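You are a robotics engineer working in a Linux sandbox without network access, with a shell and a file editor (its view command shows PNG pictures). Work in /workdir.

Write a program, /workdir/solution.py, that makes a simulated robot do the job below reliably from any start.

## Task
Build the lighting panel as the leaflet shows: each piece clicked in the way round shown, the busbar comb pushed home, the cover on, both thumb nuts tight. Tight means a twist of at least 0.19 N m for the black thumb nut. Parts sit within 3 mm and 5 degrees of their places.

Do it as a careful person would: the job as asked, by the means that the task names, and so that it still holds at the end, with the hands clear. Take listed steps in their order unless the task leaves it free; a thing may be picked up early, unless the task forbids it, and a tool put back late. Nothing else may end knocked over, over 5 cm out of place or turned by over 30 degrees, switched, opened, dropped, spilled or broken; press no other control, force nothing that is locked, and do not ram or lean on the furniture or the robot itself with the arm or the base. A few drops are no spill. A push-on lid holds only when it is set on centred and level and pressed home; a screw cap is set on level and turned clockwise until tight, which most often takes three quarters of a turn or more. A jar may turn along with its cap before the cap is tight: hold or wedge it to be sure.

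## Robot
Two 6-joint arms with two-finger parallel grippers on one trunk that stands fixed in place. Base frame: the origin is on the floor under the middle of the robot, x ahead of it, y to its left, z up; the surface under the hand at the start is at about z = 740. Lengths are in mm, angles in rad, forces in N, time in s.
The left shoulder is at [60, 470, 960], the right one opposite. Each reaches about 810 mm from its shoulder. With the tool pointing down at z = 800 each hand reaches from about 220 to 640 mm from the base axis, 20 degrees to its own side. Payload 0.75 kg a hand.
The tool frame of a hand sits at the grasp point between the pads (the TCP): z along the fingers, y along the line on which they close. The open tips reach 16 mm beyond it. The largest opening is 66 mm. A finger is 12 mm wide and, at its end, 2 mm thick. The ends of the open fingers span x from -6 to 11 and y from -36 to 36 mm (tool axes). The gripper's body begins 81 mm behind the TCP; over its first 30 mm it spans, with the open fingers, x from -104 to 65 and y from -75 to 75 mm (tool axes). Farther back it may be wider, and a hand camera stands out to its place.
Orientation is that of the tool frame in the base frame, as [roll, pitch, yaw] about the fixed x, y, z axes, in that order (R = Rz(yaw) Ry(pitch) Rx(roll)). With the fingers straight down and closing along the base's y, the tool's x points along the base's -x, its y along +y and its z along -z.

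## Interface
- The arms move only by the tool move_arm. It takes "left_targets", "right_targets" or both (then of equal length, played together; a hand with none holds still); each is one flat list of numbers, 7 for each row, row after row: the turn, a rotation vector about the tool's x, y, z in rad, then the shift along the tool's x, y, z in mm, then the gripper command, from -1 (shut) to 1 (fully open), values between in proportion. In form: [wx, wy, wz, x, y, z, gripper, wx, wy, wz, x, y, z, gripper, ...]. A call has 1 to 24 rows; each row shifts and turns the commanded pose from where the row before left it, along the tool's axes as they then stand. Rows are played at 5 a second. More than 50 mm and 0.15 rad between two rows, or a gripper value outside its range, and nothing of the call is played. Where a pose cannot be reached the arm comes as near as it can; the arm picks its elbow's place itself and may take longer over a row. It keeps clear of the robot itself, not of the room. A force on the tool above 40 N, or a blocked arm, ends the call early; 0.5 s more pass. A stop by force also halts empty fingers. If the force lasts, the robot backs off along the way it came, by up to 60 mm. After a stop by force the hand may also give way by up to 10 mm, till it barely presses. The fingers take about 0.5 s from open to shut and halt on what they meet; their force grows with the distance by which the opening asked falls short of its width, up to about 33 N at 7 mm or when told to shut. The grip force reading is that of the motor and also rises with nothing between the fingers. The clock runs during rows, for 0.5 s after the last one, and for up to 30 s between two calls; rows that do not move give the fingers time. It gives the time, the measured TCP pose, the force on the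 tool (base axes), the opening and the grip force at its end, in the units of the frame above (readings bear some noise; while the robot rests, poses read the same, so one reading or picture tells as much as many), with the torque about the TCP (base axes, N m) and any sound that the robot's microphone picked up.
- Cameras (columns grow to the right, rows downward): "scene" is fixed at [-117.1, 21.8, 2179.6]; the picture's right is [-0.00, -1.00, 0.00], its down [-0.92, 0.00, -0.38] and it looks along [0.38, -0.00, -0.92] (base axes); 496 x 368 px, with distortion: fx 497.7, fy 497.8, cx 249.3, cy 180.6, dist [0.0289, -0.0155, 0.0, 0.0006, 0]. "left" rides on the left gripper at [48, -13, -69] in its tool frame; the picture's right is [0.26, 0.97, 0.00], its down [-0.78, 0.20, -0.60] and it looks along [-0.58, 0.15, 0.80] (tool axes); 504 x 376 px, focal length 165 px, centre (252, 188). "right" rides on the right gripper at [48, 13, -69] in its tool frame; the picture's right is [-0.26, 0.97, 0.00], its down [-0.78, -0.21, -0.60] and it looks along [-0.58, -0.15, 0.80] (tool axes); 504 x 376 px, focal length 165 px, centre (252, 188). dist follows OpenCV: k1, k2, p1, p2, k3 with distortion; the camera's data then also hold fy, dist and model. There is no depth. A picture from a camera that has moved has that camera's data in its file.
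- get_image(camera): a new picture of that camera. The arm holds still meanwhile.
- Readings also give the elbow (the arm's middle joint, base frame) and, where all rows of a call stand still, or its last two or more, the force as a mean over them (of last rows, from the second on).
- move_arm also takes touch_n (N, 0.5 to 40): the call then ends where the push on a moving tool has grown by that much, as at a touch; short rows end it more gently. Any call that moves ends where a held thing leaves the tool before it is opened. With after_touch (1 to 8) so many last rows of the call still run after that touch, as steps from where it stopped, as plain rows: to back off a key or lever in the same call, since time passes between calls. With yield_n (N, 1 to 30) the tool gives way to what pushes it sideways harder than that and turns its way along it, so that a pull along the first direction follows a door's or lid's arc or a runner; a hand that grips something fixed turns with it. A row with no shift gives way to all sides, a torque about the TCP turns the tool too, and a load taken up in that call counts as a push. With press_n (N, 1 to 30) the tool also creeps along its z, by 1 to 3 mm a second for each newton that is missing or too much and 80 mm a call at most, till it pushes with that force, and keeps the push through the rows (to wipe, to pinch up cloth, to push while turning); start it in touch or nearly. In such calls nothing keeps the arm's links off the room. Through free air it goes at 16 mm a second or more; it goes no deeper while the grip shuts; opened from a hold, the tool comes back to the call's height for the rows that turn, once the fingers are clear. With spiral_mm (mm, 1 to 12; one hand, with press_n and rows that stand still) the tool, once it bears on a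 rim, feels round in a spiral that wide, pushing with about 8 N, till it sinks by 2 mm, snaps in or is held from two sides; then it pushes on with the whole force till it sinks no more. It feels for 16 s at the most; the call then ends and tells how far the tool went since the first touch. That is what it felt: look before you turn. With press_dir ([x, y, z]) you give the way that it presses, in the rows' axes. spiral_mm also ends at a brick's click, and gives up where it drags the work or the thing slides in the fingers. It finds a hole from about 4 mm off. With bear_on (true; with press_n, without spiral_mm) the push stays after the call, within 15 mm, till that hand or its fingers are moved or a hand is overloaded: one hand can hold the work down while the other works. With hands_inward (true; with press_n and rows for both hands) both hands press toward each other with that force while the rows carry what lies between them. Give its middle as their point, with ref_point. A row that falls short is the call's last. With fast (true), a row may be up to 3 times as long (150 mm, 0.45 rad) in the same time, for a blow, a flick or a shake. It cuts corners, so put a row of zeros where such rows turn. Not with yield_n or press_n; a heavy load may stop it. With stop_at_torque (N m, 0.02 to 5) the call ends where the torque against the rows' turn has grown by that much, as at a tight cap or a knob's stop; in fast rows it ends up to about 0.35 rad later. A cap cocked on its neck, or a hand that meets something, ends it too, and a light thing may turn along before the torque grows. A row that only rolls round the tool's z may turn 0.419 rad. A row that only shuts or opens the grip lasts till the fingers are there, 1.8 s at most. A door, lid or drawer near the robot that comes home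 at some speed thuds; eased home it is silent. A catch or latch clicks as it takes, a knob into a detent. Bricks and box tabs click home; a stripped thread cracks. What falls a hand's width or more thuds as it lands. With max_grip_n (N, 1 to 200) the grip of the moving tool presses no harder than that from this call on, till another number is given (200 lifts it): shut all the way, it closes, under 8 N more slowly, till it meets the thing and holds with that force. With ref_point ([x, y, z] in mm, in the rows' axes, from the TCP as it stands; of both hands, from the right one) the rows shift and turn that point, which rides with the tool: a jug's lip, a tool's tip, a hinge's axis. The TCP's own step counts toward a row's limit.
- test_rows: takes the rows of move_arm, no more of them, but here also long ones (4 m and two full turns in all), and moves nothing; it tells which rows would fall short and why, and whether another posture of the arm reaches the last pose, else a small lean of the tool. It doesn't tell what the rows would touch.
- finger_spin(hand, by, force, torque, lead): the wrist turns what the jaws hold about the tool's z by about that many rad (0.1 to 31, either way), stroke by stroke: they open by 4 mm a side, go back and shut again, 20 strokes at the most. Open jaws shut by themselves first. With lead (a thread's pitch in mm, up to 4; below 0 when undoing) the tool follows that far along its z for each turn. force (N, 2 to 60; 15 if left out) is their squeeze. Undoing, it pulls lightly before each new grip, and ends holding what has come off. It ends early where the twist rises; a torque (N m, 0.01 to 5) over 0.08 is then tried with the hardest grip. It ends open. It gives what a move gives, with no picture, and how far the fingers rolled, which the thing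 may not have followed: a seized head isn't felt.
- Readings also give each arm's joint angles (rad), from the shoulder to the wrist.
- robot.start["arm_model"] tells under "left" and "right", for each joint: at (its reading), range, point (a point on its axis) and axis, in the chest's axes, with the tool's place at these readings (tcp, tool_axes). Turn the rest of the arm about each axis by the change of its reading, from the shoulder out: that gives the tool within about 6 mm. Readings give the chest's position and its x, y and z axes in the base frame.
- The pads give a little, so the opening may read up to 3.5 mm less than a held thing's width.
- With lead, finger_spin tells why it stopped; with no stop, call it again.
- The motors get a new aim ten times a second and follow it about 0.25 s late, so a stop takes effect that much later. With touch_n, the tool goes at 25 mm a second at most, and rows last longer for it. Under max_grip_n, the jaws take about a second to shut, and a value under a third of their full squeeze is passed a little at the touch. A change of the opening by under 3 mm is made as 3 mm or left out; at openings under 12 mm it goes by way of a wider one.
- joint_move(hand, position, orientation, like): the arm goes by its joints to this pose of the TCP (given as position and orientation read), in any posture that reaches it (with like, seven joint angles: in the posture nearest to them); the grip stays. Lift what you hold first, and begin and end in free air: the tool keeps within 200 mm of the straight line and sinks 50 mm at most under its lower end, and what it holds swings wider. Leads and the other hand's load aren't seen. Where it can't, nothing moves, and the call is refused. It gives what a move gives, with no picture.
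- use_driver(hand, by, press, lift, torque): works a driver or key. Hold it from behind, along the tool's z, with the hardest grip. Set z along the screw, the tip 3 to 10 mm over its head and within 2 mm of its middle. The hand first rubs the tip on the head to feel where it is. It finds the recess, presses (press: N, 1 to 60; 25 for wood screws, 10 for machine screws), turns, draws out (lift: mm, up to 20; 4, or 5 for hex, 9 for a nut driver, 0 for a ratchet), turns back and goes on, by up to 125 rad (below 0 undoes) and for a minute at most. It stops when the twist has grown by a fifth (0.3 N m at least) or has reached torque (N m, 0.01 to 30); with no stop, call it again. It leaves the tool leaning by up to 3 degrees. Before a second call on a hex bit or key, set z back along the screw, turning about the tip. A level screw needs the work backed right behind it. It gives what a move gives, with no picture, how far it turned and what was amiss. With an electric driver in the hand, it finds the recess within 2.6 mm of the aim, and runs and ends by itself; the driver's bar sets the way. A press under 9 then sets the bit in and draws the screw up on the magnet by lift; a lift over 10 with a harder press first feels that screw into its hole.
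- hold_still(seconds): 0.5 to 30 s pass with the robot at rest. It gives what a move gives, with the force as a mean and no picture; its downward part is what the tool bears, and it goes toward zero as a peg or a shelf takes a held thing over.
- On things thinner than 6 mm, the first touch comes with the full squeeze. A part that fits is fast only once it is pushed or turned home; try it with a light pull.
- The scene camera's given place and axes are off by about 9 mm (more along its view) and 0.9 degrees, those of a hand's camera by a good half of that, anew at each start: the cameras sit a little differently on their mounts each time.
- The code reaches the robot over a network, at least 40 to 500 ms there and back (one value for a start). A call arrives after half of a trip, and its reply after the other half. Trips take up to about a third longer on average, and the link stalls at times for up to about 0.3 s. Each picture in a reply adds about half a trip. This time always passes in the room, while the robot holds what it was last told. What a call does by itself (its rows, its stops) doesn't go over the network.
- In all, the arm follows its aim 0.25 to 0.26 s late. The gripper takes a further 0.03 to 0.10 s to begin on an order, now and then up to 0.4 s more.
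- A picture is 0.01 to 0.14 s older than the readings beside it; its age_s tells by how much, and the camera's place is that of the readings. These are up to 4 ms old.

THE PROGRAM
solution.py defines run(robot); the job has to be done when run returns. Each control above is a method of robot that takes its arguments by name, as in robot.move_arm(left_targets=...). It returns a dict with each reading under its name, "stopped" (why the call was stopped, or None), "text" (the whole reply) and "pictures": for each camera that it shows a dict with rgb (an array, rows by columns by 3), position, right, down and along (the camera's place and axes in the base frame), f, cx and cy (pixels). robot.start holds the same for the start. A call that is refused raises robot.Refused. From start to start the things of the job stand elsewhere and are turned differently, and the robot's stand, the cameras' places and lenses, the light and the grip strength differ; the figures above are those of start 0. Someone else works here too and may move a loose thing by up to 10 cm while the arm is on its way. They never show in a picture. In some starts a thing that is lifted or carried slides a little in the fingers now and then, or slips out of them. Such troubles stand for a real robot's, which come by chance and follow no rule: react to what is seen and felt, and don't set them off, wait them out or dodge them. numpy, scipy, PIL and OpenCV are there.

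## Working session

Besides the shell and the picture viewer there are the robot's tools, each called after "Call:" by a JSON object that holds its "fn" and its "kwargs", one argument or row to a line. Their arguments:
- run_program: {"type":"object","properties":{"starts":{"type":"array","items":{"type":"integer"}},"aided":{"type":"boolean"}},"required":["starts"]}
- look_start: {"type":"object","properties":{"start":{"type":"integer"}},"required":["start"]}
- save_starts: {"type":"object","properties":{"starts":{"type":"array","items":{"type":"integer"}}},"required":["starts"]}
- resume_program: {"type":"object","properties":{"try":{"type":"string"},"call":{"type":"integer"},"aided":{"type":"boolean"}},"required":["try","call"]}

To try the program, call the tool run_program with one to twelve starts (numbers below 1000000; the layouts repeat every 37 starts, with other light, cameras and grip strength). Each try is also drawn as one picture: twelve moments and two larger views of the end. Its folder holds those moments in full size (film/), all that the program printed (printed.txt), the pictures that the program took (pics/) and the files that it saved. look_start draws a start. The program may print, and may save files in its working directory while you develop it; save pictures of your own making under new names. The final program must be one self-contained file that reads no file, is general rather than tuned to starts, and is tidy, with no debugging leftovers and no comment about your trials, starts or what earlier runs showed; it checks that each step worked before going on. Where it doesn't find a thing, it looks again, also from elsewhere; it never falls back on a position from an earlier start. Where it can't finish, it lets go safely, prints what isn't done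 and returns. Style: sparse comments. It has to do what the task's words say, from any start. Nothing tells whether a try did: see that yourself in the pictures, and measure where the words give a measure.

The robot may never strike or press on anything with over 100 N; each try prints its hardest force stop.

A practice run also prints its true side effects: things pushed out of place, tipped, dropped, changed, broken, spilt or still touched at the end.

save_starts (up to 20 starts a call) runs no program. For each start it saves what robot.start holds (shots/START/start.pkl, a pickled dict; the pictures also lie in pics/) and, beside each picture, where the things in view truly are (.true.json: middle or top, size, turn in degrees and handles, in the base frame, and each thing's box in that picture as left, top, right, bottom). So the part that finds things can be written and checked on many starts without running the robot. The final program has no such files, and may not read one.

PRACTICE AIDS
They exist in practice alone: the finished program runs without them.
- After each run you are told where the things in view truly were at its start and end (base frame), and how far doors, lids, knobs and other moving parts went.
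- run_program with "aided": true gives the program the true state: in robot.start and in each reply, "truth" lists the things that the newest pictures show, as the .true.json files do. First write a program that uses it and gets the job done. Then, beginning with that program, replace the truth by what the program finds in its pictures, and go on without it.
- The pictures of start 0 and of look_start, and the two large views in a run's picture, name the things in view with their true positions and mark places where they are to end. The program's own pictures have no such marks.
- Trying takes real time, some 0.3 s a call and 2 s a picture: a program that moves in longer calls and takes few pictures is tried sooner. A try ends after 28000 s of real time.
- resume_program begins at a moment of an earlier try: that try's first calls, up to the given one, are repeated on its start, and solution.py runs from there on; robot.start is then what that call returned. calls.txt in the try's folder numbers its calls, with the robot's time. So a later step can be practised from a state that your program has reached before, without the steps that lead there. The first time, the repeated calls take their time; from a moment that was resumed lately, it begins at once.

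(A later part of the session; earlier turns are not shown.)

```bash
cd /workdir && cat src/65_find.py src/70_bench.py
```

```text
# ---------------------------------------------------------------- finding things

COARSE = 2.6
LEAFLET = Shape([(-222, 222, -8, 6, 0, 316, WHITE)])
FAMILY = {kind: (kind,) for kind, _ in STEPS} | {
    kind: family for family in ((MAIN, TRIP, TIMER), (GREEN_BREAKER, YELLOW_BREAKER, BLUE_BREAKER)) for kind in family}
CLUES = [(WHITE, 45, 0.3, [COVER]), (WHITE, 9, 0.12, [TIMER, YELLOW_BREAKER, BLANK]), (BLACK, 7, 0.3, [STOP, NUT]),
         (BLUE, 8, 0.2, [NEUTRAL]), (GREEN, 8, 0.2, [EARTH]), (COPPER, 9, 0.012, [COMB])]


class Thing:
    """A loose part; votes hold the evidence for each of its variants, grain that of its best picture."""

    def __init__(self, kind, pose, merit=0.0):
        self.kind, self.pose, self.merit = kind, pose, merit
        self.votes, self.grain = np.zeros(len(variants(kind, pose))), np.inf

    @property
    def shape(self):
        return self.kind.shape

    @property
    def middle(self):
        return apply(self.pose, self.shape.centre)

    @property
    def margin(self):
        return np.inf if len(self.votes) < 2 else np.diff(np.sort(self.votes))[-1]

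    def vote(self, backdrop, pose):
        options = variants(self.kind, pose)
        self.votes += [backdrop.rate(kind.shape, pose)[0] for kind, pose in options]
        k = self.votes.argmax()
        self.kind, self.pose = options[k]
        if k % 2:
            self.votes = self.votes.reshape(-1, 2)[:, ::-1].ravel()


def likeness(seen, colour):
    """How well hues agree with colours, from 0 to 1."""
    want = hues(np.asarray(colour, np.float32))
    vivid = np.hypot(want[..., 1:2] - 0.15, 2 * want[..., 2:])
    return np.exp(-0.5 * (((seen - want) / (np.float32([0.5, 0.1, 0.05]) + np.float32([0, 0.25, 0.12]) * vivid)) ** 2).sum(-1))


def patch(view, shape, pose, count, rim=150):
    """Points over what a view shows of a shape: pixels, depths, colours and the area that each stands for."""
    box, depth = view.project(apply(pose, shape.corners))
    lo, hi = np.clip([box.min(0), box.max(0)], -rim, view.size - 1 + rim)
    pitch = max(1.0, np.sqrt(np.prod(hi - lo) / count))
    px = np.mgrid[lo[0] + pitch / 2:hi[0]:pitch, lo[1] + pitch / 2:hi[1]:pitch].reshape(2, -1).T
    depth, colour, owner = cast([(shape, pose)], view.pose[:3, 3], view.rays(px[:len(px) * (depth.max() > 0)]))
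    k = np.flatnonzero(owner == 0)
    return px[k], depth[k], colour[k], pitch * pitch


class Backdrop:
    """The depth of the known things in a view, and how well they and the bare bench explain each pixel."""

    def __init__(self, view, things):
        self.view, self.like = view, likeness(view.hue, WOOD)
        self.depth = np.full(self.like.shape, 1e4, np.float32)
        for shape, pose in things:
            self.add(shape, pose)

    def add(self, shape, pose, explains=True):
        px, depth, _, area = patch(self.view, shape, pose, 6000, 0)
        near = np.full(self.like.shape, 1e4, np.float32)
        near[tuple(np.rint(px[:, ::-1]).astype(int).T)] = depth
        near = cv2.erode(near, np.ones((int(np.sqrt(area) / 2) * 2 + 3,) * 2, np.uint8))
        self.like[(near < 1e4) & explains], self.depth = 1.0, np.minimum(self.depth, near)

    def gains(self, px, depth, colour):
        """How much better these colours explain the pixels, and which of the pixels are in view."""
        seen = self.view.free(px, 0) & (self.view.sample(px, self.depth) > depth - 8)
        return (likeness(self.view.sample(px, self.view.hue), colour) - self.view.sample(px, self.like)) * seen, seen

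    def rate(self, shape, pose, count=5000):
        """The gain from a shape at a pose, the area of it in view and its whole area, in pixels."""
        px, depth, colour, area = patch(self.view, shape, pose, count)
        gain, seen = self.gains(px, depth, colour)
        return float(gain.sum() * area), float(seen.sum() * area), len(px) * area

    def slide(self, shape, poses, radius, keep=2):
        """Slides each pose over the bench within radius; gives the best (gain, pose) pairs."""
        view, results = self.view, []
        grid = np.mgrid[-7:8, -7:8].reshape(2, -1).T * radius / 7
        grid = np.c_[grid, 0 * grid[:, 0]][np.linalg.norm(grid, axis=1) < 1.05 * radius]
        for pose in poses:
            px, depth, colour, area = patch(view, shape, pose, 220)
            pts = view.pose[:3, 3] + view.rays(px) * depth[:, None]
            score = self.gains(*view.project(pts + grid[:, None]), colour)[0].sum(1) * area
            results.append((float(score.max()), shifted(pose, grid[score.argmax()])))
        return sorted(results, key=lambda r: -r[0])[:keep]


def find_leaflet(sightings):
    """The leaflet's pose in the base's frame, by its print; sightings are (view, the base's pose in it)."""
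    x, z = np.mgrid[-204:205:12, 8:301:12].reshape(2, -1)
    ink = 0.35 * (np.abs((x + 70) % 134 - 67) < 46) * (np.abs((z - 8) % 88 - 44) < 27) * (z < 270)
    ink = ink * np.where((x < -70) & (z > 180), 3, 1) + 0.45 * (x < 24) * (z > 280)
    pts, best = np.c_[x, 0 * x, z], np.array([0.0, 250, 0])
    for reach, step in (((144, 80, 12), (16, 16, 4)), ((18, 24, 4), (6, 6, 2))):
        tries = best + np.array(list(itertools.product(*[range(-r, r + 1, s) for r, s in zip(reach, step)])))
        poses = np.array([frame(rot(Z * a * DEG) @ rot(X * -0.5), (x, y, 0)) for x, y, a in tries])
        score = 0
        for view, base in sightings:
            px, depth = view.project(spanned(base @ poses, pts))
            seen = view.free(px) & (depth > 0)
            count = seen.sum(1) + 1e-6
            a, b = (seen * (v - (seen * v).sum(1)[:, None] / count[:, None]) for v in (-view.sample(px, view.hue[..., 0]), ink))
            score = score + np.sqrt(count) * (a * b).sum(1) / np.sqrt((a * a).sum(1) * (b * b).sum(1) + 1)
        best = tries[score.argmax()]
    return poses[score.argmax()]


def settled(kind, pose):
    """The nearest pose in which a part rests on the bench, unless it lies on something else."""
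    k = np.abs(pose[2, :3]).argmax()
    up = pose[:3, k] * np.sign(pose[2, k])
    flat = kind.resting(rot(np.cross(up, Z)) @ pose[:3, :3], apply(pose, kind.shape.centre))
    return flat if pose[2, 3] - flat[2, 3] < 6 else pose


def discover(view, things, missing):
    """Yields the parts that a view shows besides the known things."""
    backdrop, things = Backdrop(view, things), list(things)
    places = np.moveaxis(np.mgrid[190:830:3.0, -740:740:3.0, TABLE + 15:TABLE + 16], 0, -1)[:, :, 0]
    px = view.project(places)[0]
    usable = view.free(px) & (view.grain(places) < COARSE)
    for colour, blur, least, kinds in CLUES:
        like, untried = likeness(view.hue, colour), usable.copy()
        failures = 0
        while failures < 2 + 2 * len(kinds) and any(map(missing, kinds)):
            clue = view.sample(px, np.maximum(like - backdrop.like, 0)) * usable
            clue = cv2.GaussianBlur(clue, (0, 0), blur / 3) * untried
            peak = np.unravel_index(clue.argmax(), clue.shape)
            if clue[peak] < least:
                break
            found = examine(backdrop, things, px[peak], kinds)
            untried &= np.linalg.norm(places - places[peak], axis=2) > (1.5 if found else 4) * blur
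            failures += not found
            if found:
                things.append((found.shape, found.pose))
                backdrop.add(*things[-1])
                yield found


def variants(kind, pose):
    """The parts that share a body with this one, each both ways round."""
    return [(other, pose @ turn) for other in FAMILY[kind] for turn in (np.eye(4), HALF_TURN)[:1 + (len(kind.turns) == 1)]]


def plausible(kind, fit, gain, seen, slack=1.0):
    return fit.share > kind.clarity * slack and gain > (0.1 if kind is COMB else 0.2) * seen * slack


def examine(backdrop, things, px, kinds):
    """The part that best explains a pixel and what lies round it, or None."""
    view, guesses, found = backdrop.view, [], []
    for kind in kinds:
        for R in kind.rests[:2]:
            middle = view.on_plane(px, apply(kind.resting(R, X), kind.shape.centre)[2])[0]
            turns = (0,) if kind is NUT else range(0, 360 if R is not FLAT[0] or kind in (COMB, COVER) else 180, 15)
            poses = [kind.resting(rot(Z * a * DEG) @ R, middle) for a in turns]
            guesses.append([(gain, kind, pose) for gain, pose in backdrop.slide(kind.shape, poses, 0.7 * kind.shape.radius + 5, 3)])
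    most = max(some[0][0] for some in guesses)
    for gain, kind, pose in sum(guesses, []):
        if gain > max(0, 0.6 * most):
            size = 0.06 * kind.shape.radius + 2
            kind, pose = max(variants(kind, pose), key=lambda v: backdrop.rate(v[0].shape, v[1], 600)[0])
            fit = Fit(view, kind.shape, pose, spread((size, size, 1), (0.3, 0.3, 7)), things)
            gain, seen, whole = backdrop.rate(kind.shape, fit.pose)
            LOG.append((kind, fit.pose, fit.share, fit.support, gain, seen, whole))
            if (plausible(kind, fit, gain, seen) and seen > (0.4 if kind is COVER else 0.65) * whole
                    and clearance(apply(fit.pose, kind.skin)[None], 0.0, things, 0)[0] > -4):
                found.append((gain * fit.share, Thing(kind, settled(kind, fit.pose), fit.share - kind.clarity)))
    return max(found, key=lambda f: f[0])[1] if found else None


LOG = []


# ---------------------------------------------------------------- what is on the bench

def clearance(pts, berth, things, floor=TABLE):
    """For each row of points, the least room left to the things and the bench, up to 20 mm."""
    room = np.minimum(pts[..., 2] - floor, 20 + berth)
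    lo, hi = pts.min((0, 1)) - 20, pts.max((0, 1)) + 20
    for shape, pose in things:
        box = apply(pose, shape.corners)
        if (box.min(0) < hi).all() and (box.max(0) > lo).all():
            local = (pts - pose[:3, 3]) @ pose[:3, :3]
            near = ((local > shape.bounds[0] - 15) & (local < shape.bounds[1] + 15)).all(-1)
            if near.any():
                room[near] = np.minimum(room[near], shape.distance(local[near]))
    return (room - berth).min(-1)


class Bench:
    """The arms, the cameras and all that is known of the things."""

    def __init__(self, robot):
        self.robot = robot
        self.arms = {hand: Arm(robot, hand, self.listen) for hand in HANDS}
        self.mounts = {hand: find_mount([(robot.start['pictures'][hand], arm.width)], usual_mount(arm.side))[0]
                       for hand, arm in self.arms.items()}
        self.survey = Survey(self.arms, self.mounts)
        self.gains, self.heard, self.floor, self.lost = {}, '', TABLE + 85, None
        self.panel, self.leaflet, self.loose, self.fitted, self.used = BASE, None, [], [], []

    def listen(self, reply):
        self.heard += reply['text']
        for arm in self.arms.values():
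            arm.note(reply)
            if arm.load:
                arm.load.pose = arm.pose @ arm.hold

    def other(self, arm):
        return self.arms[HANDS[arm.side > 0]]

    def scenery(self, *skip):
        base = self.survey.base
        fixed = [] if self.leaflet is None else [(self.panel, base), (LEAFLET, base @ self.leaflet)]
        return fixed + [(t.shape, t.pose) for t in self.loose if t not in skip]

    def picture(self, arm, picture=None):
        hand = arm.hand
        view = View(picture or self.robot.get_image(camera=hand)['pictures'][hand], self.survey.camera(hand, arm.read), hand, arm.read)
        hide_fingers(view, self.mounts[hand], arm.width)
        self.other(arm).hide(view)
        if self.gains.get(hand) is None:
            self.gains[hand] = white_balance(view)
        if self.gains[hand] is not None:
            view.balance(self.gains[hand])
        return view

    def room(self, arm, M, width=None, skip=(), load=True):
        """Room that the hand, and what it holds, has at these poses."""
        things = self.scenery(arm.load, *skip) + [(PALM, self.other(arm).pose)]
        room = clearance(spanned(M, hand_points(arm.width if width is None else width)), BERTH, things, self.floor)
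        if arm.load and load:
            room = np.minimum(room, clearance(spanned(M @ arm.hold, arm.load.kind.skin), 0.0, things))
        return np.minimum(room, off_stand(M) + 10)

    def free_places(self, thing):
        """Spots with room for a thing, each with a cost for near neighbours."""
        grid = np.mgrid[250:661:15, -560:561:15].reshape(2, -1).T.astype(float)
        bench = cv2.convexHull(np.float32(self.used))
        room = np.array([cv2.pointPolygonTest(bench, p, True) for p in grid.tolist()])
        room = np.where(room > 0.6 * thing.shape.radius, 300.0, 0)
        for shape, pose in self.scenery(thing):
            hull = cv2.convexHull(apply(pose, shape.corners)[:, :2].astype(np.float32))
            room = np.minimum(room, [-cv2.pointPolygonTest(hull, p, True) for p in grid.tolist()])
        room -= thing.shape.radius
        places = []
        for k in np.argsort(np.linalg.norm(grid - [330, 0], axis=1) - 5 * np.minimum(room, 40)):
            if room[k] > 6 and len(places) < 18 and all(norm(grid[k] - p[:2]) > 65 for p, _ in places):
                places.append((np.r_[grid[k], TABLE], 0.8 * np.exp(-room[k] / 20)))
        if COVER in self.fitted:
            places += [(apply(self.survey.base, (x, y, 54)), 1.0) for x, y in ((-95, -62), (95, -62), (-60, 60), (0, 60), (60, 60))]
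        return places

    def travel(self, arm, goal):
        """Goes to these joint angles, by a higher way where that is needed."""
        arm.anchor()
        ends = arm.place(np.array([arm.q, goal]))
        least = self.room(arm, ends) - 1
        ways = []
        for rise in (0, 40, 80, 130, 200):
            way = [arm.q, arm.raised(arm.q, rise), arm.raised(goal, rise), goal]
            path = np.vstack([np.linspace(a, b, 2 + int(np.abs(b - a).max() / 0.04)) for a, b in itertools.pairwise(way)])
            M = arm.place(path)
            need = np.min([np.linalg.norm(M[:, :3, 3] - end[:3, 3], axis=1) * 0.1 + r for end, r in zip(ends, least)], axis=0)
            ways.append(((self.room(arm, M) - np.minimum(need, 12)).min(), way[1:]))
            if ways[-1][0] >= 0:
                break
        spare, way = max(ways, key=lambda w: w[0])
        if spare < -10:
            raise Trouble('no free way for the %s arm' % arm.hand)
        arm.follow(way)

    def park(self, *arms):
        for arm in arms or self.arms.values():
            if arm.away:
                self.travel(arm, arm.home)

    def go_and_look(self, arm, target, distance, rank=0, side=np.zeros(3)):
        """Takes a picture of a place from a free pose near the one that the arm is in, if possible from that side."""
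        M = viewpoints(self.mounts[arm.hand], target, distance, attitudes())
        M = M[arm.room(M) > 3]
        q = arm.solve(M)
        cost = np.abs(q - arm.q) @ [1, 1, 1, 0.4, 0.4, 0.3] + 6 * (1 + M[:, 2, 2]) + 8 * M[:, :3, 2] @ side
        free = (k for k in np.roll(np.argsort(cost), -7 * rank)[:90] if self.room(arm, M[k:k + 1])[0] > 12)
        for k in itertools.islice(free, 1):
            self.park(self.other(arm))
            self.travel(arm, q[k])
            return self.picture(arm)
        return None

    def calibrate(self):
        """Finds the base and the leaflet, and the errors of the joints' readings from views of the base."""
        views = [self.picture(arm, self.robot.start['pictures'][hand]) for hand, arm in self.arms.items()]
        seen = [(view, fit.pose) for view in views if (fit := self.sight_base(view, True))]
        scene = View(self.robot.start['pictures']['scene'], camera_pose(self.robot.start['pictures']['scene']))
        scene.balance(white_balance(scene))
        for arm, y in itertools.product(self.arms.values(), (0, 150, -100)):
            view = None if seen else self.go_and_look(arm, np.array([400, y * arm.side, TABLE]), 360)
            seen += [(view, fit.pose)] if view and (fit := self.sight_base(view, True)) else []
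        if not seen:
            raise Trouble('the base was not found')
        seen += [(scene, fit.pose)] if (fit := find_base(scene)) else []
        self.leaflet = find_leaflet(seen)
        for arm in self.arms.values():
            for k, (distance, rank) in enumerate(((330, 0), (300, 4), (240, 8), (260, 12), (220, 2))):
                view = self.go_and_look(arm, apply(self.survey.base, Z * 10), distance, rank)
                seen += [(view, fit.pose)] if view and (fit := self.sight_base(view, k < 2)) else []
        self.leaflet = find_leaflet(seen)
        views = [view for view, _ in seen if view.hand]
        for view in views:
            view.pose = self.survey.camera(view.hand, view.angles)
        return views

    def sight_base(self, view, afresh=False):
        """Fits the base in a view and refines the survey by it."""
        fits = [find_base(view)] if afresh else []
        if self.survey.sightings:
            fits.append(Fit(view, self.panel, self.survey.base, self.survey.doubt(view), self.scenery()[1:]))
        fit = max((f for f in fits if f and f.share > 0.33), key=lambda f: f.support, default=None)
        if fit:
            self.survey.add(view, fit)
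        return fit

    def short(self, kind):
        """How many parts with the body of this kind are not accounted for."""
        kinds = self.fitted + [thing.kind for thing in self.loose]
        return sum(k in FAMILY[kind] for k, _ in STEPS) - sum(k in FAMILY[kind] for k in kinds)

    def observe(self, view):
        """Brings what is known of the loose things up to date with a view."""
        backdrop = Backdrop(view, self.scenery(*self.loose))
        for thing in self.loose:
            backdrop.add(thing.shape, thing.pose, False)
        held = [arm.load for arm in self.arms.values()]
        for thing in [t for t in self.loose if t not in held and view.grain(t.middle) < COARSE]:
            self.check(thing, backdrop)
        if any(self.short(kind) > 0 for kind in FAMILY):
            for thing in discover(view, self.scenery(), lambda kind: self.short(kind) > -(kind.shape.radius < 60)):
                self.loose.append(thing)
                thing.grain = view.grain(thing.middle)
                thing.vote(backdrop, thing.pose)
        return backdrop

    def check(self, thing, backdrop):
        view, others = backdrop.view, self.scenery(thing)
        grain = view.grain(thing.middle)
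        _, seen, whole = backdrop.rate(thing.shape, thing.pose, 600)
        if seen <= (0.3 if thing.kind is COVER else 0.6) * whole:
            return
        rivals = [kinds for *_, kinds in CLUES if len(kinds) > 1 and set(kinds) & set(FAMILY[thing.kind])]
        if rivals and grain < 0.65 * thing.grain:
            found = examine(backdrop, others, view.project(thing.middle)[0], rivals[0])
            if found and norm(found.middle - thing.middle) < 30:
                thing.votes = thing.votes * 0 if found.kind in FAMILY[thing.kind] else found.votes
                thing.kind, thing.pose = found.kind, found.pose
        fit = Fit(view, thing.shape, thing.pose, spread((3.5, 3.5, 1.2), (0.4, 0.4, 3)), others)
        if not plausible(thing.kind, fit, *backdrop.rate(thing.shape, fit.pose)[:2], 0.7):
            self.forget(thing)
        elif grain < 1.3 * thing.grain:
            thing.vote(backdrop, settled(thing.kind, fit.pose))
            thing.grain, thing.merit = min(grain, thing.grain), fit.share - thing.kind.clarity

    def forget(self, thing):
        say('   forget', thing.kind.name, thing.middle)
        self.loose.remove(thing)
        self.lost = thing.middle

    def look(self, target, distance, rank=0, side=np.zeros(3)):
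        """Observes a place with the nearer hand that can."""
        for arm in sorted(self.arms.values(), key=lambda a: norm(a.root - target) + 150 * bool(a.load) - 60 * a.away):
            view = self.go_and_look(arm, target, distance, rank, side)
            if view:
                return self.observe(view)
        return None

    def search(self, views=(), near=None):
        """Looks the bench over, nearest to a place first, until every part is accounted for."""
        spots = np.mgrid[230:791:35, -700:701:35, TABLE + 10:TABLE + 11].reshape(3, -1).T
        local = apply(inv(self.survey.base @ self.leaflet), spots)
        spots = spots[(np.hypot(spots[:, 0] - 60, np.abs(spots[:, 1]) - 470) < 760) & ((np.abs(local[:, 0]) > 220) | (local[:, 1] < -20))]
        apart = np.exp(-((spots[:, None] - spots) ** 2).sum(2) / 2 / 110 ** 2)
        weight = np.exp(-np.linalg.norm(spots - (self.survey.base[:3, 3] if near is None else near), axis=1) / (600 if near is None else 90))
        grain = np.full(len(spots), np.inf)
        backdrops = [self.observe(view) for view in views]
        for distance, limit, rank in ((250, 2.1, 0), (190, 1.4, 3)):
            for _ in range(16):
                for backdrop in filter(None, backdrops):
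                    px, depth = backdrop.view.project(spots)
                    open_view = backdrop.view.free(px, 20) & (backdrop.view.sample(px, backdrop.depth) > depth - 60)
                    grain = np.where(open_view, np.minimum(grain, backdrop.view.grain(spots)), grain)
                if all(self.short(kind) <= 0 for kind in FAMILY):
                    return
                if (grain < limit).all():
                    break
                k = (apart @ (weight * (grain >= limit)) * (grain >= limit)).argmax()
                backdrops, grain[apart[k] > 0.85] = [self.look(spots[k], distance, rank)], 0

    def take_stock(self):
        """Finds the base and all the parts."""
        self.search(self.calibrate())
        self.open_up()

    def open_up(self):
        self.floor = TABLE
        self.used = np.vstack([apply(pose, shape.corners)[:, :2] for shape, pose in self.scenery() if shape is not LEAFLET]).tolist()
```

```bash
cd /workdir && cat src/80_plan.py src/90_job.py
```

```text
# ---------------------------------------------------------------- planning

BALLS = np.array([(3, 2, 11, 6), (2.5, 4, 1, 8), (2, 8, -11, 12), (0, 13, -27, 17), (0, 18, -48, 23), (0, 18, -68, 23)])
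PALM_BALLS = np.array([(0, y, -92, 27) for y in (-55, -20, 20, 55)]
                      + [(42, 0, -85, 33), (-40, 0, -122, 34), (-80, 0, -117, 34), (0, 0, -140, 42), (0, 0, -190, 42)])
REGRASP, HANDOVER, ASKEW = 3.0, 3.5, 8.0


class Grasps:
    """The ways to hold a kind of part: tool poses in its frame, with their widths, openings and costs."""

    def __init__(self, kind, arms):
        rows = []
        for middle, axis, half, penalty in kind.faces:
            y, (u, v) = np.eye(3)[axis], np.delete(np.eye(3), axis, 0)
            width = 2.0 * half[axis]
            for a in np.arange(0, 360, 15 if penalty else 5 if kind is NUT else 10) * DEG:
                z = np.cos(a) * u + np.sin(a) * v
                inside = np.array(half) - 1.8 - 5 * np.abs(np.cross(y, z))
                deepest = min(13.0, *(inside / np.abs(z + 1e-9))[np.abs(z) > 0.3])
                for flip in BOTH:
                    R = np.c_[np.cross(flip * y, z), flip * y, z]
                    depths = np.arange(deepest, min(deepest, 0) - 0.1, -1.0)
                    G = np.array([frame(R, middle + d * z - R @ (TIP * [kind is not NUT, 1, 1])) for d in depths])
                    pts = spanned(G, hand_points(width + 4))
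                    good = np.flatnonzero(clearance(pts, BERTH * 0.6, [(kind.shape, np.eye(4))], -1e3) > 1.2)
                    rows += [(G[k], width, min(66.0, width + 14), penalty + 0.06 * max(0, 9 - depths[k])) for k in good[:5:4]]
        self.kind = kind
        self.pose, self.width, self.opening, self.cost = (np.array(column) for column in zip(*rows))
        self.hand = np.array([apply(G, hand_points(w)) for G, w in zip(self.pose, self.opening)])
        self.askew = np.zeros(len(rows))
        self.passing, self.pitches = self.handovers(*arms)

    def including(self, G):
        """A copy with the present grasp as a last one, which costs more the further it is from a proper one."""
        away = np.linalg.norm(self.pose[:, :3, 3] - G[:3, 3], axis=1) + 35 * np.linalg.norm(self.pose[:, :3, :3] - G[:3, :3], axis=(1, 2))
        more, k = copy.copy(self), np.r_[np.arange(len(away)), away.argmin()]
        for name in ('pose', 'width', 'opening', 'cost', 'hand', 'askew'):
            setattr(more, name, getattr(self, name)[k])
        more.passing, more.pitches = self.passing[k][:, k], self.pitches[k][:, k]
        more.askew[-1] = ASKEW * (away.min() > 12 or G[:3, 1] @ more.pose[-1, :3, 1] < np.cos(7 * DEG))
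        more.pose[-1], more.hand[-1], more.cost[-1] = G, apply(G, hand_points(more.opening[-1])), np.inf
        return more

    def meeting(self, left, right, pitch):
        """Poses in the air in which the two hands can hold the part by these grasps."""
        a, b = self.pose[left], self.pose[right]
        across = b[:, :3, 2] - a[:, :3, 2]
        across /= np.linalg.norm(across, axis=1)[:, None]
        ahead = a[:, :3, 2] + b[:, :3, 2] + 1e-3 * a[:, :3, 0]
        ahead -= across * (ahead * across).sum(1)[:, None]
        ahead /= np.linalg.norm(ahead, axis=1)[:, None]
        M = np.tile(np.eye(4), (len(a), 1, 1))
        M[:, :3, :3] = rot(Y * pitch) @ np.stack([ahead, across, np.cross(ahead, across)], axis=1)
        M[:, :3, 3] = np.array([380.0, 0, 950]) - M[:, :3, :3] @ self.kind.shape.centre
        return M

    def handovers(self, left_arm, right_arm):
        """Cost and pitch of a handover for each left and right grasp."""
        n = len(self.pose)
        fingers = [np.array([np.c_[on_finger(BALLS[:, :3], w, s), BALLS[:, 3]] for w in self.opening]) for s in BOTH]
        balls = np.concatenate([*fingers, np.tile(PALM_BALLS, (n, 1, 1))], axis=1)
        centres, radii = spanned(self.pose, balls[..., :3]).astype(np.float32), balls[0, :, 3]
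        cost, pitches = np.full((n, n), np.inf), np.zeros((n, n))
        for i in range(n * (self.kind not in (COMB, COVER, NUT))):
            j = np.flatnonzero(self.pose[:, :3, 2] @ self.pose[i, :3, 2] < 0.3)
            squares = (centres[j] ** 2).sum(2)[..., None] + (centres[i] ** 2).sum(1) - 2 * centres[j] @ centres[i].T
            room = (np.sqrt(np.maximum(squares, 0)) - radii[:, None] - radii).min((1, 2))
            cost[i, j] = np.where(room > 6, np.exp(-room / 15) * 1.5, np.inf)
        left, right = np.nonzero(np.isfinite(cost))
        options = np.array([0.6, 1.1, 1.55])
        ease = np.array([effort(left_arm, M @ self.pose[left], 0.1, spare=12) + effort(right_arm, M @ self.pose[right], 0.1, spare=12)
                         for M in (self.meeting(left, right, pitch) for pitch in options)])
        cost[left, right] += ease.min(0)
        pitches[left, right] = options[ease.argmin(0)]
        return cost, pitches


def effort(arm, M, lean=0.6, rise=25, spare=2.0):
    """Cost of working at these tool poses; infinite where the arm cannot get there and away."""
    behind, above = M.copy(), M.copy()
    behind[..., :3, 3] -= 45 * M[..., :3, 2]
    above[..., 2, 3] += rise
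    room = arm.room(M)
    fine = (room > spare) & (arm.room(behind) > spare - 4) & (arm.room(above) > spare - 3)
    tilt = np.arccos(np.clip(-M[..., 2, 2], -1, 1))
    return np.where(fine, lean * (tilt / (45 * DEG)) ** 2 + (0.6 + 2 * lean * lean) * np.exp(-np.maximum(room, 0) / 14), np.inf)


def can_press(arm, M):
    """Whether the shoulder has the travel left that a firm push needs."""
    return (arm.solve(M) - arm.offset)[..., 1] < HIGH[1] - 0.06


class Plan:
    """The cheapest chain of picks, set-downs and handovers that brings a part to its seat; move is the first of them."""

    def __init__(self, bench, thing, grasps, seat, failures=()):
        self.bench, self.thing, self.arms, self.things = bench, thing, list(bench.arms.values()), bench.scenery(thing)
        self.holder = next((a for a, arm in enumerate(self.arms) if arm.load is thing), None)
        g = self.grasps = grasps if self.holder is None else grasps.including(inv(self.arms[self.holder].hold))
        self.slack = np.isinf(g.cost) * 2.5
        self.seats = [seat @ turn for turn in thing.kind.turns]
        seated = np.array([[self.seating(arm, seat) for seat in self.seats] for arm in self.arms])
        self.seat_of, self.seated = seated.argmin(1), seated.min(1) + g.askew
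        self.shunned = {what: np.zeros_like(self.seated) for what in ('take', 'set', 'pass', 'fit')}
        for what, arm, G in failures:
            self.shunned[what][self.arms.index(arm)] += 3.0 * (np.linalg.norm(g.pose[:, :3, :3] - G[:3, :3], axis=(1, 2)) < 0.3)
        self.seated += self.shunned['fit']
        self.spots, self.staged, self.checked = [], np.zeros((0, *self.seated.shape)), set()
        self.first, self.starts = np.full(self.seated.shape, np.inf), np.zeros((*self.seated.shape, 4, 4))
        if self.holder is not None:
            self.first[self.holder, -1] = 0
        else:
            for turn in thing.kind.turns[:12 if thing.kind is NUT else 1]:
                self.offer(np.tile(thing.pose @ turn, (len(g.pose), 1, 1)), g.cost, g.hand)
            if self.first.min() > 2.5 and thing.kind is not NUT:
                self.offer_askew()
        if (self.first + self.seated).min() >= REGRASP + 1 + self.first.min() + self.seated.min() < np.inf:
            self.stage()
        while self.solve():
            pass

    def tight(self, cost, M, pts, more=()):
        """Adds a cost for little room round the hand, where there is a cost."""
        k = np.flatnonzero(np.isfinite(cost))
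        if len(k):
            pts = pts(k)
            room = np.minimum(*[clearance(pts - d * M[k, None, :3, 2], BERTH, [*self.things, *more]) for d in (0, 22)])
            cost[k] += np.where(room + self.slack[k] > 0.9, np.exp(-np.maximum(room, 0) / 3), np.inf)
        return cost

    def seating(self, arm, seat):
        g, kind = self.grasps, self.thing.kind
        M = seat @ g.pose
        cost = effort(arm, M, 1.2, kind.rise, 4 - 1.5 * self.slack)
        lean = np.arccos(np.clip(-g.pose[:, 2, 2], -1, 1))
        cost[(lean > kind.lean + 2 * DEG * self.slack) | (np.abs(g.pose[:, 1, 1]) < 0.9) | ~can_press(arm, M)] = np.inf
        cost += (kind is NUT) * (lean / (5 * DEG)) ** 2
        return self.tight(cost, M, lambda k: spanned(M[k], np.array([hand_points(w + 5) for w in g.width[k]])))

    def offer(self, poses, cost, hands, more=()):
        """Notes where it is cheaper to take the part as if it lay at these poses, one for each grasp."""
        M = poses @ self.grasps.pose
        for a, arm in enumerate(self.arms):
            total = self.tight(effort(arm, M) + cost + self.shunned['take'][a], M, lambda k: spanned(poses[k], hands[k]), more)
            better = total < self.first[a]
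            self.first[a, better], self.starts[a, better] = total[better], poses[better]

    def offer_askew(self):
        """Grasps that are turned or tipped against the part, for one that lies too far off for a square one."""
        g, pose = self.grasps, self.thing.pose
        M = pose @ g.pose
        level = (np.abs(M[:, 2, 1]) < 0.1) & (M[:, 2, 2] < -0.55)
        top = apply(pose, self.thing.shape.corners)[:, 2].max()
        hands = np.array([apply(G, hand_points(min(66, w + 10))) for G, w in zip(g.pose, g.opening)])
        for turn, tip in itertools.product((0, -12, 12, -24, 24), (0, -8, 8, -15, 15)):
            poses, cost = np.tile(pose, (len(M), 1, 1)), np.full(len(M), np.inf)
            for k in np.flatnonzero(level):
                R = rot(Z * turn * DEG) @ rot(np.cross(Z, M[k, :3, 1]) * tip * DEG)
                poses[k] = twisted(pose, np.r_[0, 0, 0, rotvec(R)], apply(M[k], TIP))
                poses[k, 2, 3] += max(0, TABLE + 2.5 - apply(poses[k], hands[k])[:, 2].min())
                bite = top - apply(poses[k] @ g.pose[k], TIP)[2] - g.width[k] / 2 * np.sin(abs(tip) * DEG)
                cost[k] = g.cost[k] + 2 + (turn / 20) ** 2 + (tip / 10) ** 2 + 3 * np.exp(-bite / 5) if bite > 3.5 else np.inf
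            self.offer(poses, cost, hands, [(self.thing.shape, pose)])

    def stage(self):
        """Poses at free places, with the cost of each grasp there; neighbours are checked when one is chosen."""
        g, kind = self.grasps, self.thing.kind
        spots, costs = [], []
        places = self.bench.free_places(self.thing)
        for R in kind.rests:
            low = (apply(kind.resting(R, np.zeros(2)), g.hand)[..., 2] - TABLE - BERTH).min(1) + self.slack
            k = np.flatnonzero(low > 1.2)
            M = np.array([kind.resting(rot(Z * a * DEG) @ R, p, p[2]) for p, _ in places for a in range(0, 360, 30)]).reshape(-1, 4, 4)
            cost = np.full((len(M), 2, len(g.pose)), np.inf)
            for a, arm in enumerate(self.arms):
                cost[:, a, k] = (effort(arm, M[:, None] @ g.pose[k], spare=8 - 2 * self.slack[k]) + np.exp(-low[k] / 3)
                                 + np.repeat([c for _, c in places], 12)[:, None])
            spots.append(M)
            costs.append(cost)
        self.spots, self.staged = np.concatenate(spots), np.concatenate(costs)

    def solve(self):
        """Finds the cheapest chain; true if it uses a place that had yet to be checked, so that it must be found anew."""
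        g = self.grasps
        passing = np.array([g.passing, g.passing.T]) + g.askew[:, None] + self.shunned['pass'][::-1, None]
        levels = [(self.seated, None, None, None)]
        for _ in range(4):
            value = levels[-1][0]
            down = self.staged + (self.staged + value + g.cost).min((1, 2))[:, None, None]
            over = passing + (value + g.cost)[::-1, None]
            options = np.array([value, down.min(0, initial=np.inf) + REGRASP + self.shunned['set'], over.min(2) + HANDOVER])
            levels.append((options.min(0), options.argmin(0), down, over))
        total = self.first + levels[-1][0]
        self.cost, self.moves, used = total.min(), [], set()
        if self.cost == np.inf:
            return False
        a, k = np.unravel_index(total.argmin(), total.shape)
        if self.holder is None:
            self.moves.append(('take', self.arms[a], k, self.starts[a, k]))
        for (value, *_), (_, choice, down, over) in reversed(list(itertools.pairwise(levels))):
            if choice[a, k] == 1:
                s = down[:, a, k].argmin()
                self.moves.append(('set', self.arms[a], k, self.spots[s]))
                used.add((s, a))
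                a, k = np.unravel_index((self.staged[s] + value + g.cost).argmin(), value.shape)
                self.moves.append(('take', self.arms[a], k, self.spots[s]))
                used.add((s, a))
            elif choice[a, k] == 2:
                other = over[a, k].argmin()
                left, right = (other, k) if a else (k, other)
                a, k = 1 - a, other
                self.moves.append(('pass', self.arms[a], k, g.meeting([left], [right], g.pitches[left, right])[0]))
        self.moves.append(('fit', self.arms[a], k, self.seats[self.seat_of[a, k]]))
        used -= self.checked
        for s, a in used:
            self.tight(self.staged[s, a], self.spots[s] @ g.pose, lambda k: apply(self.spots[s], g.hand[k]))
        self.checked |= used
        return bool(used)


# ---------------------------------------------------------------- handling

ON_BENCH = spread((4, 4, 1.2), (0.4, 0.4, 3))
IN_HAND = spread((1.5, 0.7, 1.5), (1, 3, 1.5))
SLID = spread((5, 1, 5), (2, 10, 4))
SKEWED = spread((5, 3, 5), (6, 8, 8))
SHOW = []


def say(*words):
    print(*[np.round(w, 1) if isinstance(w, np.ndarray) else round(float(w), 2) if isinstance(w, (float, np.floating)) else w for w in words])


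def six(t):
    return np.r_[t[:3], t[3:] / DEG]


class Hands:
    """Picking up, handing over and setting down. A grasp is (tool pose in the part's frame, width, opening)."""

    def __init__(self, bench):
        self.bench = bench

    def close_in(self, arm, thing, grasp, pose, slack=3):
        """Moves in from behind a grasp and shuts the fingers on the part."""
        G, width, opening = grasp
        M = pose @ G
        arm.grip = opening / 33 - 1
        arm.line(back(M, 17))
        arm.settle(back(M, 15), TIP, 3.0, 2)
        arm.settle(M, TIP, 1.3, 3)
        err = six(gap(M, arm.pose, TIP))
        hold = inv(arm.pose) @ pose
        hold[1, 3] -= apply(hold, G[:3, 3])[1]
        arm.jaws(0, rest=1)
        say('   in', err, 'width', arm.width, width)
        if not -4.5 < arm.width - width < slack:
            arm.jaws(opening, rest=1)
            arm.line(back(M, 45))
            raise Trouble('the fingers missed the %s' % thing.kind.name)
        arm.load, arm.hold, arm.span = thing, hold, arm.width

    def take(self, arm, thing, grasp, pose):
        """Picks a part up as if it lay at this pose."""
        bench, kind, (G, width, opening) = self.bench, thing.kind, grasp
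        if kind is NUT:
            thing.pose = pose
        before, skew = thing.pose, inv(thing.pose) @ pose
        askew = not np.allclose(skew, np.eye(4), atol=1e-3)
        bench.park(bench.other(arm))
        arm.grip = 1.0
        M = back(pose @ G, 45)
        bench.travel(arm, arm.raised(arm.solve(M), max(0.0, TABLE + 75 - M[2, 3])))
        view = bench.picture(arm)
        bench.observe(view)
        if thing not in bench.loose or thing.kind is not kind or norm(gap(before, thing.pose)[3:]) > 0.3:
            raise Changed('the %s is not as it was' % kind.name)
        fit = Fit(view, thing.shape, thing.pose, ON_BENCH, bench.scenery(thing))
        gain, seen, whole = Backdrop(view, bench.scenery(thing)).rate(thing.shape, fit.pose)
        say('   look', fit.share, gain / max(seen, 1), seen / max(whole, 1), six(gap(before, fit.pose)), thing.margin)
        SHOW.append((view, [(thing.shape, fit.pose)]))
        if not plausible(kind, fit, gain, seen, 0.7):
            bench.forget(thing)
            raise Changed('the %s is not where it was' % kind.name)
        self.close_in(arm, thing, (G, width, min(66, opening + 10 * askew)), fit.pose @ skew, 9 if askew else 3)
        arm.line(shifted(arm.pose, Z * 28))
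        self.inspect(arm, [(hold, SKEWED) for hold in (arm.hold, arm.hold @ inv(skew)) if askew])

    def inspect(self, arm, guesses=()):
        """Measures how the part sits in the fingers, and gives the view."""
        bench, thing, tool = self.bench, arm.load, arm.pose
        view, kind = bench.picture(arm), thing.kind
        A = carry(tool[:3, 3], thing.middle) @ np.kron(np.eye(2), tool[:3, :3])
        fits = [Fit(view, thing.shape, tool @ hold, A @ cov @ A.T, bench.scenery(thing))
                for hold, cov in [(arm.hold, IN_HAND), (arm.hold, SLID), *guesses]]
        fit = max(fits, key=lambda f: f.share + 0.03 * (f is fits[0]))
        thing.vote(Backdrop(view, []), fit.pose)
        say('   held', *[f.share for f in fits], six(fit.twist), arm.width, thing.margin)
        SHOW.append((view, [(thing.shape, fit.pose)]))
        arm.hold = inv(tool) @ thing.pose
        if thing.kind is not kind or not np.allclose(thing.pose, fit.pose):
            raise Changed('the %s was mistaken' % kind.name)
        return view

    def carry(self, arm, pose):
        M = pose @ inv(arm.hold)
        if arm.room(M) < -2:
            raise Trouble('the %s cannot be carried there' % arm.load.kind.name)
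        self.bench.travel(arm, arm.solve(M))
        return self.inspect(arm)

    def release(self, arm, extra=14):
        arm.relax()
        arm.load = None
        arm.jaws(arm.width + extra, rest=1)
        arm.line(back(arm.pose, 42))

    def lay(self, arm, thing, grasp, pose):
        bench = self.bench
        bench.park(bench.other(arm))
        bench.observe(self.carry(arm, shifted(pose, Z * 25)))
        M, middle = pose @ inv(arm.hold), apply(arm.hold, thing.shape.centre)
        if bench.room(arm, M[None], load=False)[0] < -2.5 or clearance(apply(pose, thing.kind.skin)[None], 0.0, bench.scenery(thing), 0)[0] < -0.5:
            raise Changed('no room to set the %s down' % thing.kind.name)
        arm.line(shifted(M, Z * 5))
        for depth in (1, 3, 5):
            goal = apply(shifted(M, -Z * depth), middle)
            arm.nudge(np.r_[apply(arm.pose, middle)[:2], goal[2]], middle)
            if apply(arm.pose, middle)[2] > goal[2] + 1.5:
                break
        say('   down', depth, six(gap(M, arm.pose, middle)), arm.force)
        self.release(arm)
        thing.pose = settled(thing.kind, thing.pose)

    def receive(self, arm, thing, grasp, pose):
        bench, giver = self.bench, self.bench.other(arm)
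        bench.park(arm)
        self.carry(giver, pose)
        arm.grip = grasp[2] / 33 - 1
        bench.travel(arm, arm.solve(back(thing.pose @ grasp[0], 45)))
        self.close_in(arm, thing, grasp, thing.pose)
        self.release(giver)
        bench.park(giver)
        self.inspect(arm)

    def press(self, spot, way, attitudes, width, forces, travel=0.0):
        """Pushes with the fingertips from a spot of the panel on, ever harder, until something snaps."""
        bench, base = self.bench, self.bench.survey.base
        M = base @ np.array([frame(R, spot - R @ TIP) for R in attitudes])
        way, options = base[:3, :3] @ way, []
        for arm in bench.arms.values():
            cost = effort(arm, M, 0.8)
            for k in np.flatnonzero(np.isfinite(cost) & can_press(arm, M)):
                room = bench.room(arm, np.array([shifted(M[k], -4 * way), back(shifted(M[k], -4 * way), 25)]), width).min()
                options += [(cost[k] + 2 * np.exp(-room / 2), arm, M[k])] * int(room > -1)
        if not options:
            raise Trouble('found no way to press')
        _, arm, M = min(options, key=lambda option: option[0])
        bench.park(bench.other(arm))
        arm.grip = width / 33 - 1
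        bench.travel(arm, arm.solve(back(shifted(M, -5 * way), 30)))
        view = bench.picture(arm)
        fit = Fit(view, bench.panel, base, bench.survey.doubt(view), bench.scenery()[1:])
        SHOW.append((view, [(bench.panel, fit.pose)]))
        M = fit.pose @ inv(base) @ M
        arm.line(shifted(M, -5 * way))
        arm.settle(shifted(M, -4 * way), TIP, 1.2, 4)
        say('   press', arm.hand, fit.share, six(fit.twist), six(gap(M, arm.pose, TIP)))
        if travel:
            M = shifted(M, way * travel)
            arm.line(M, 0.25)
            arm.settle(M, TIP, 2.0, 2)
        bench.heard = ''
        for force in forces:
            if 'snap' not in bench.heard:
                arm.bear(M, TIP, [unit(way - 0.3 * Z) * force * k for k in (0.6, 1)])
                say('   pushed', force, gap(M, arm.pose, TIP)[:3] @ base[:3, :3], arm.force @ base[:3, :3])
        arm.relax()
        arm.line(shifted(arm.pose, -5 * way))
        arm.line(back(arm.pose, 35))
        return arm
```

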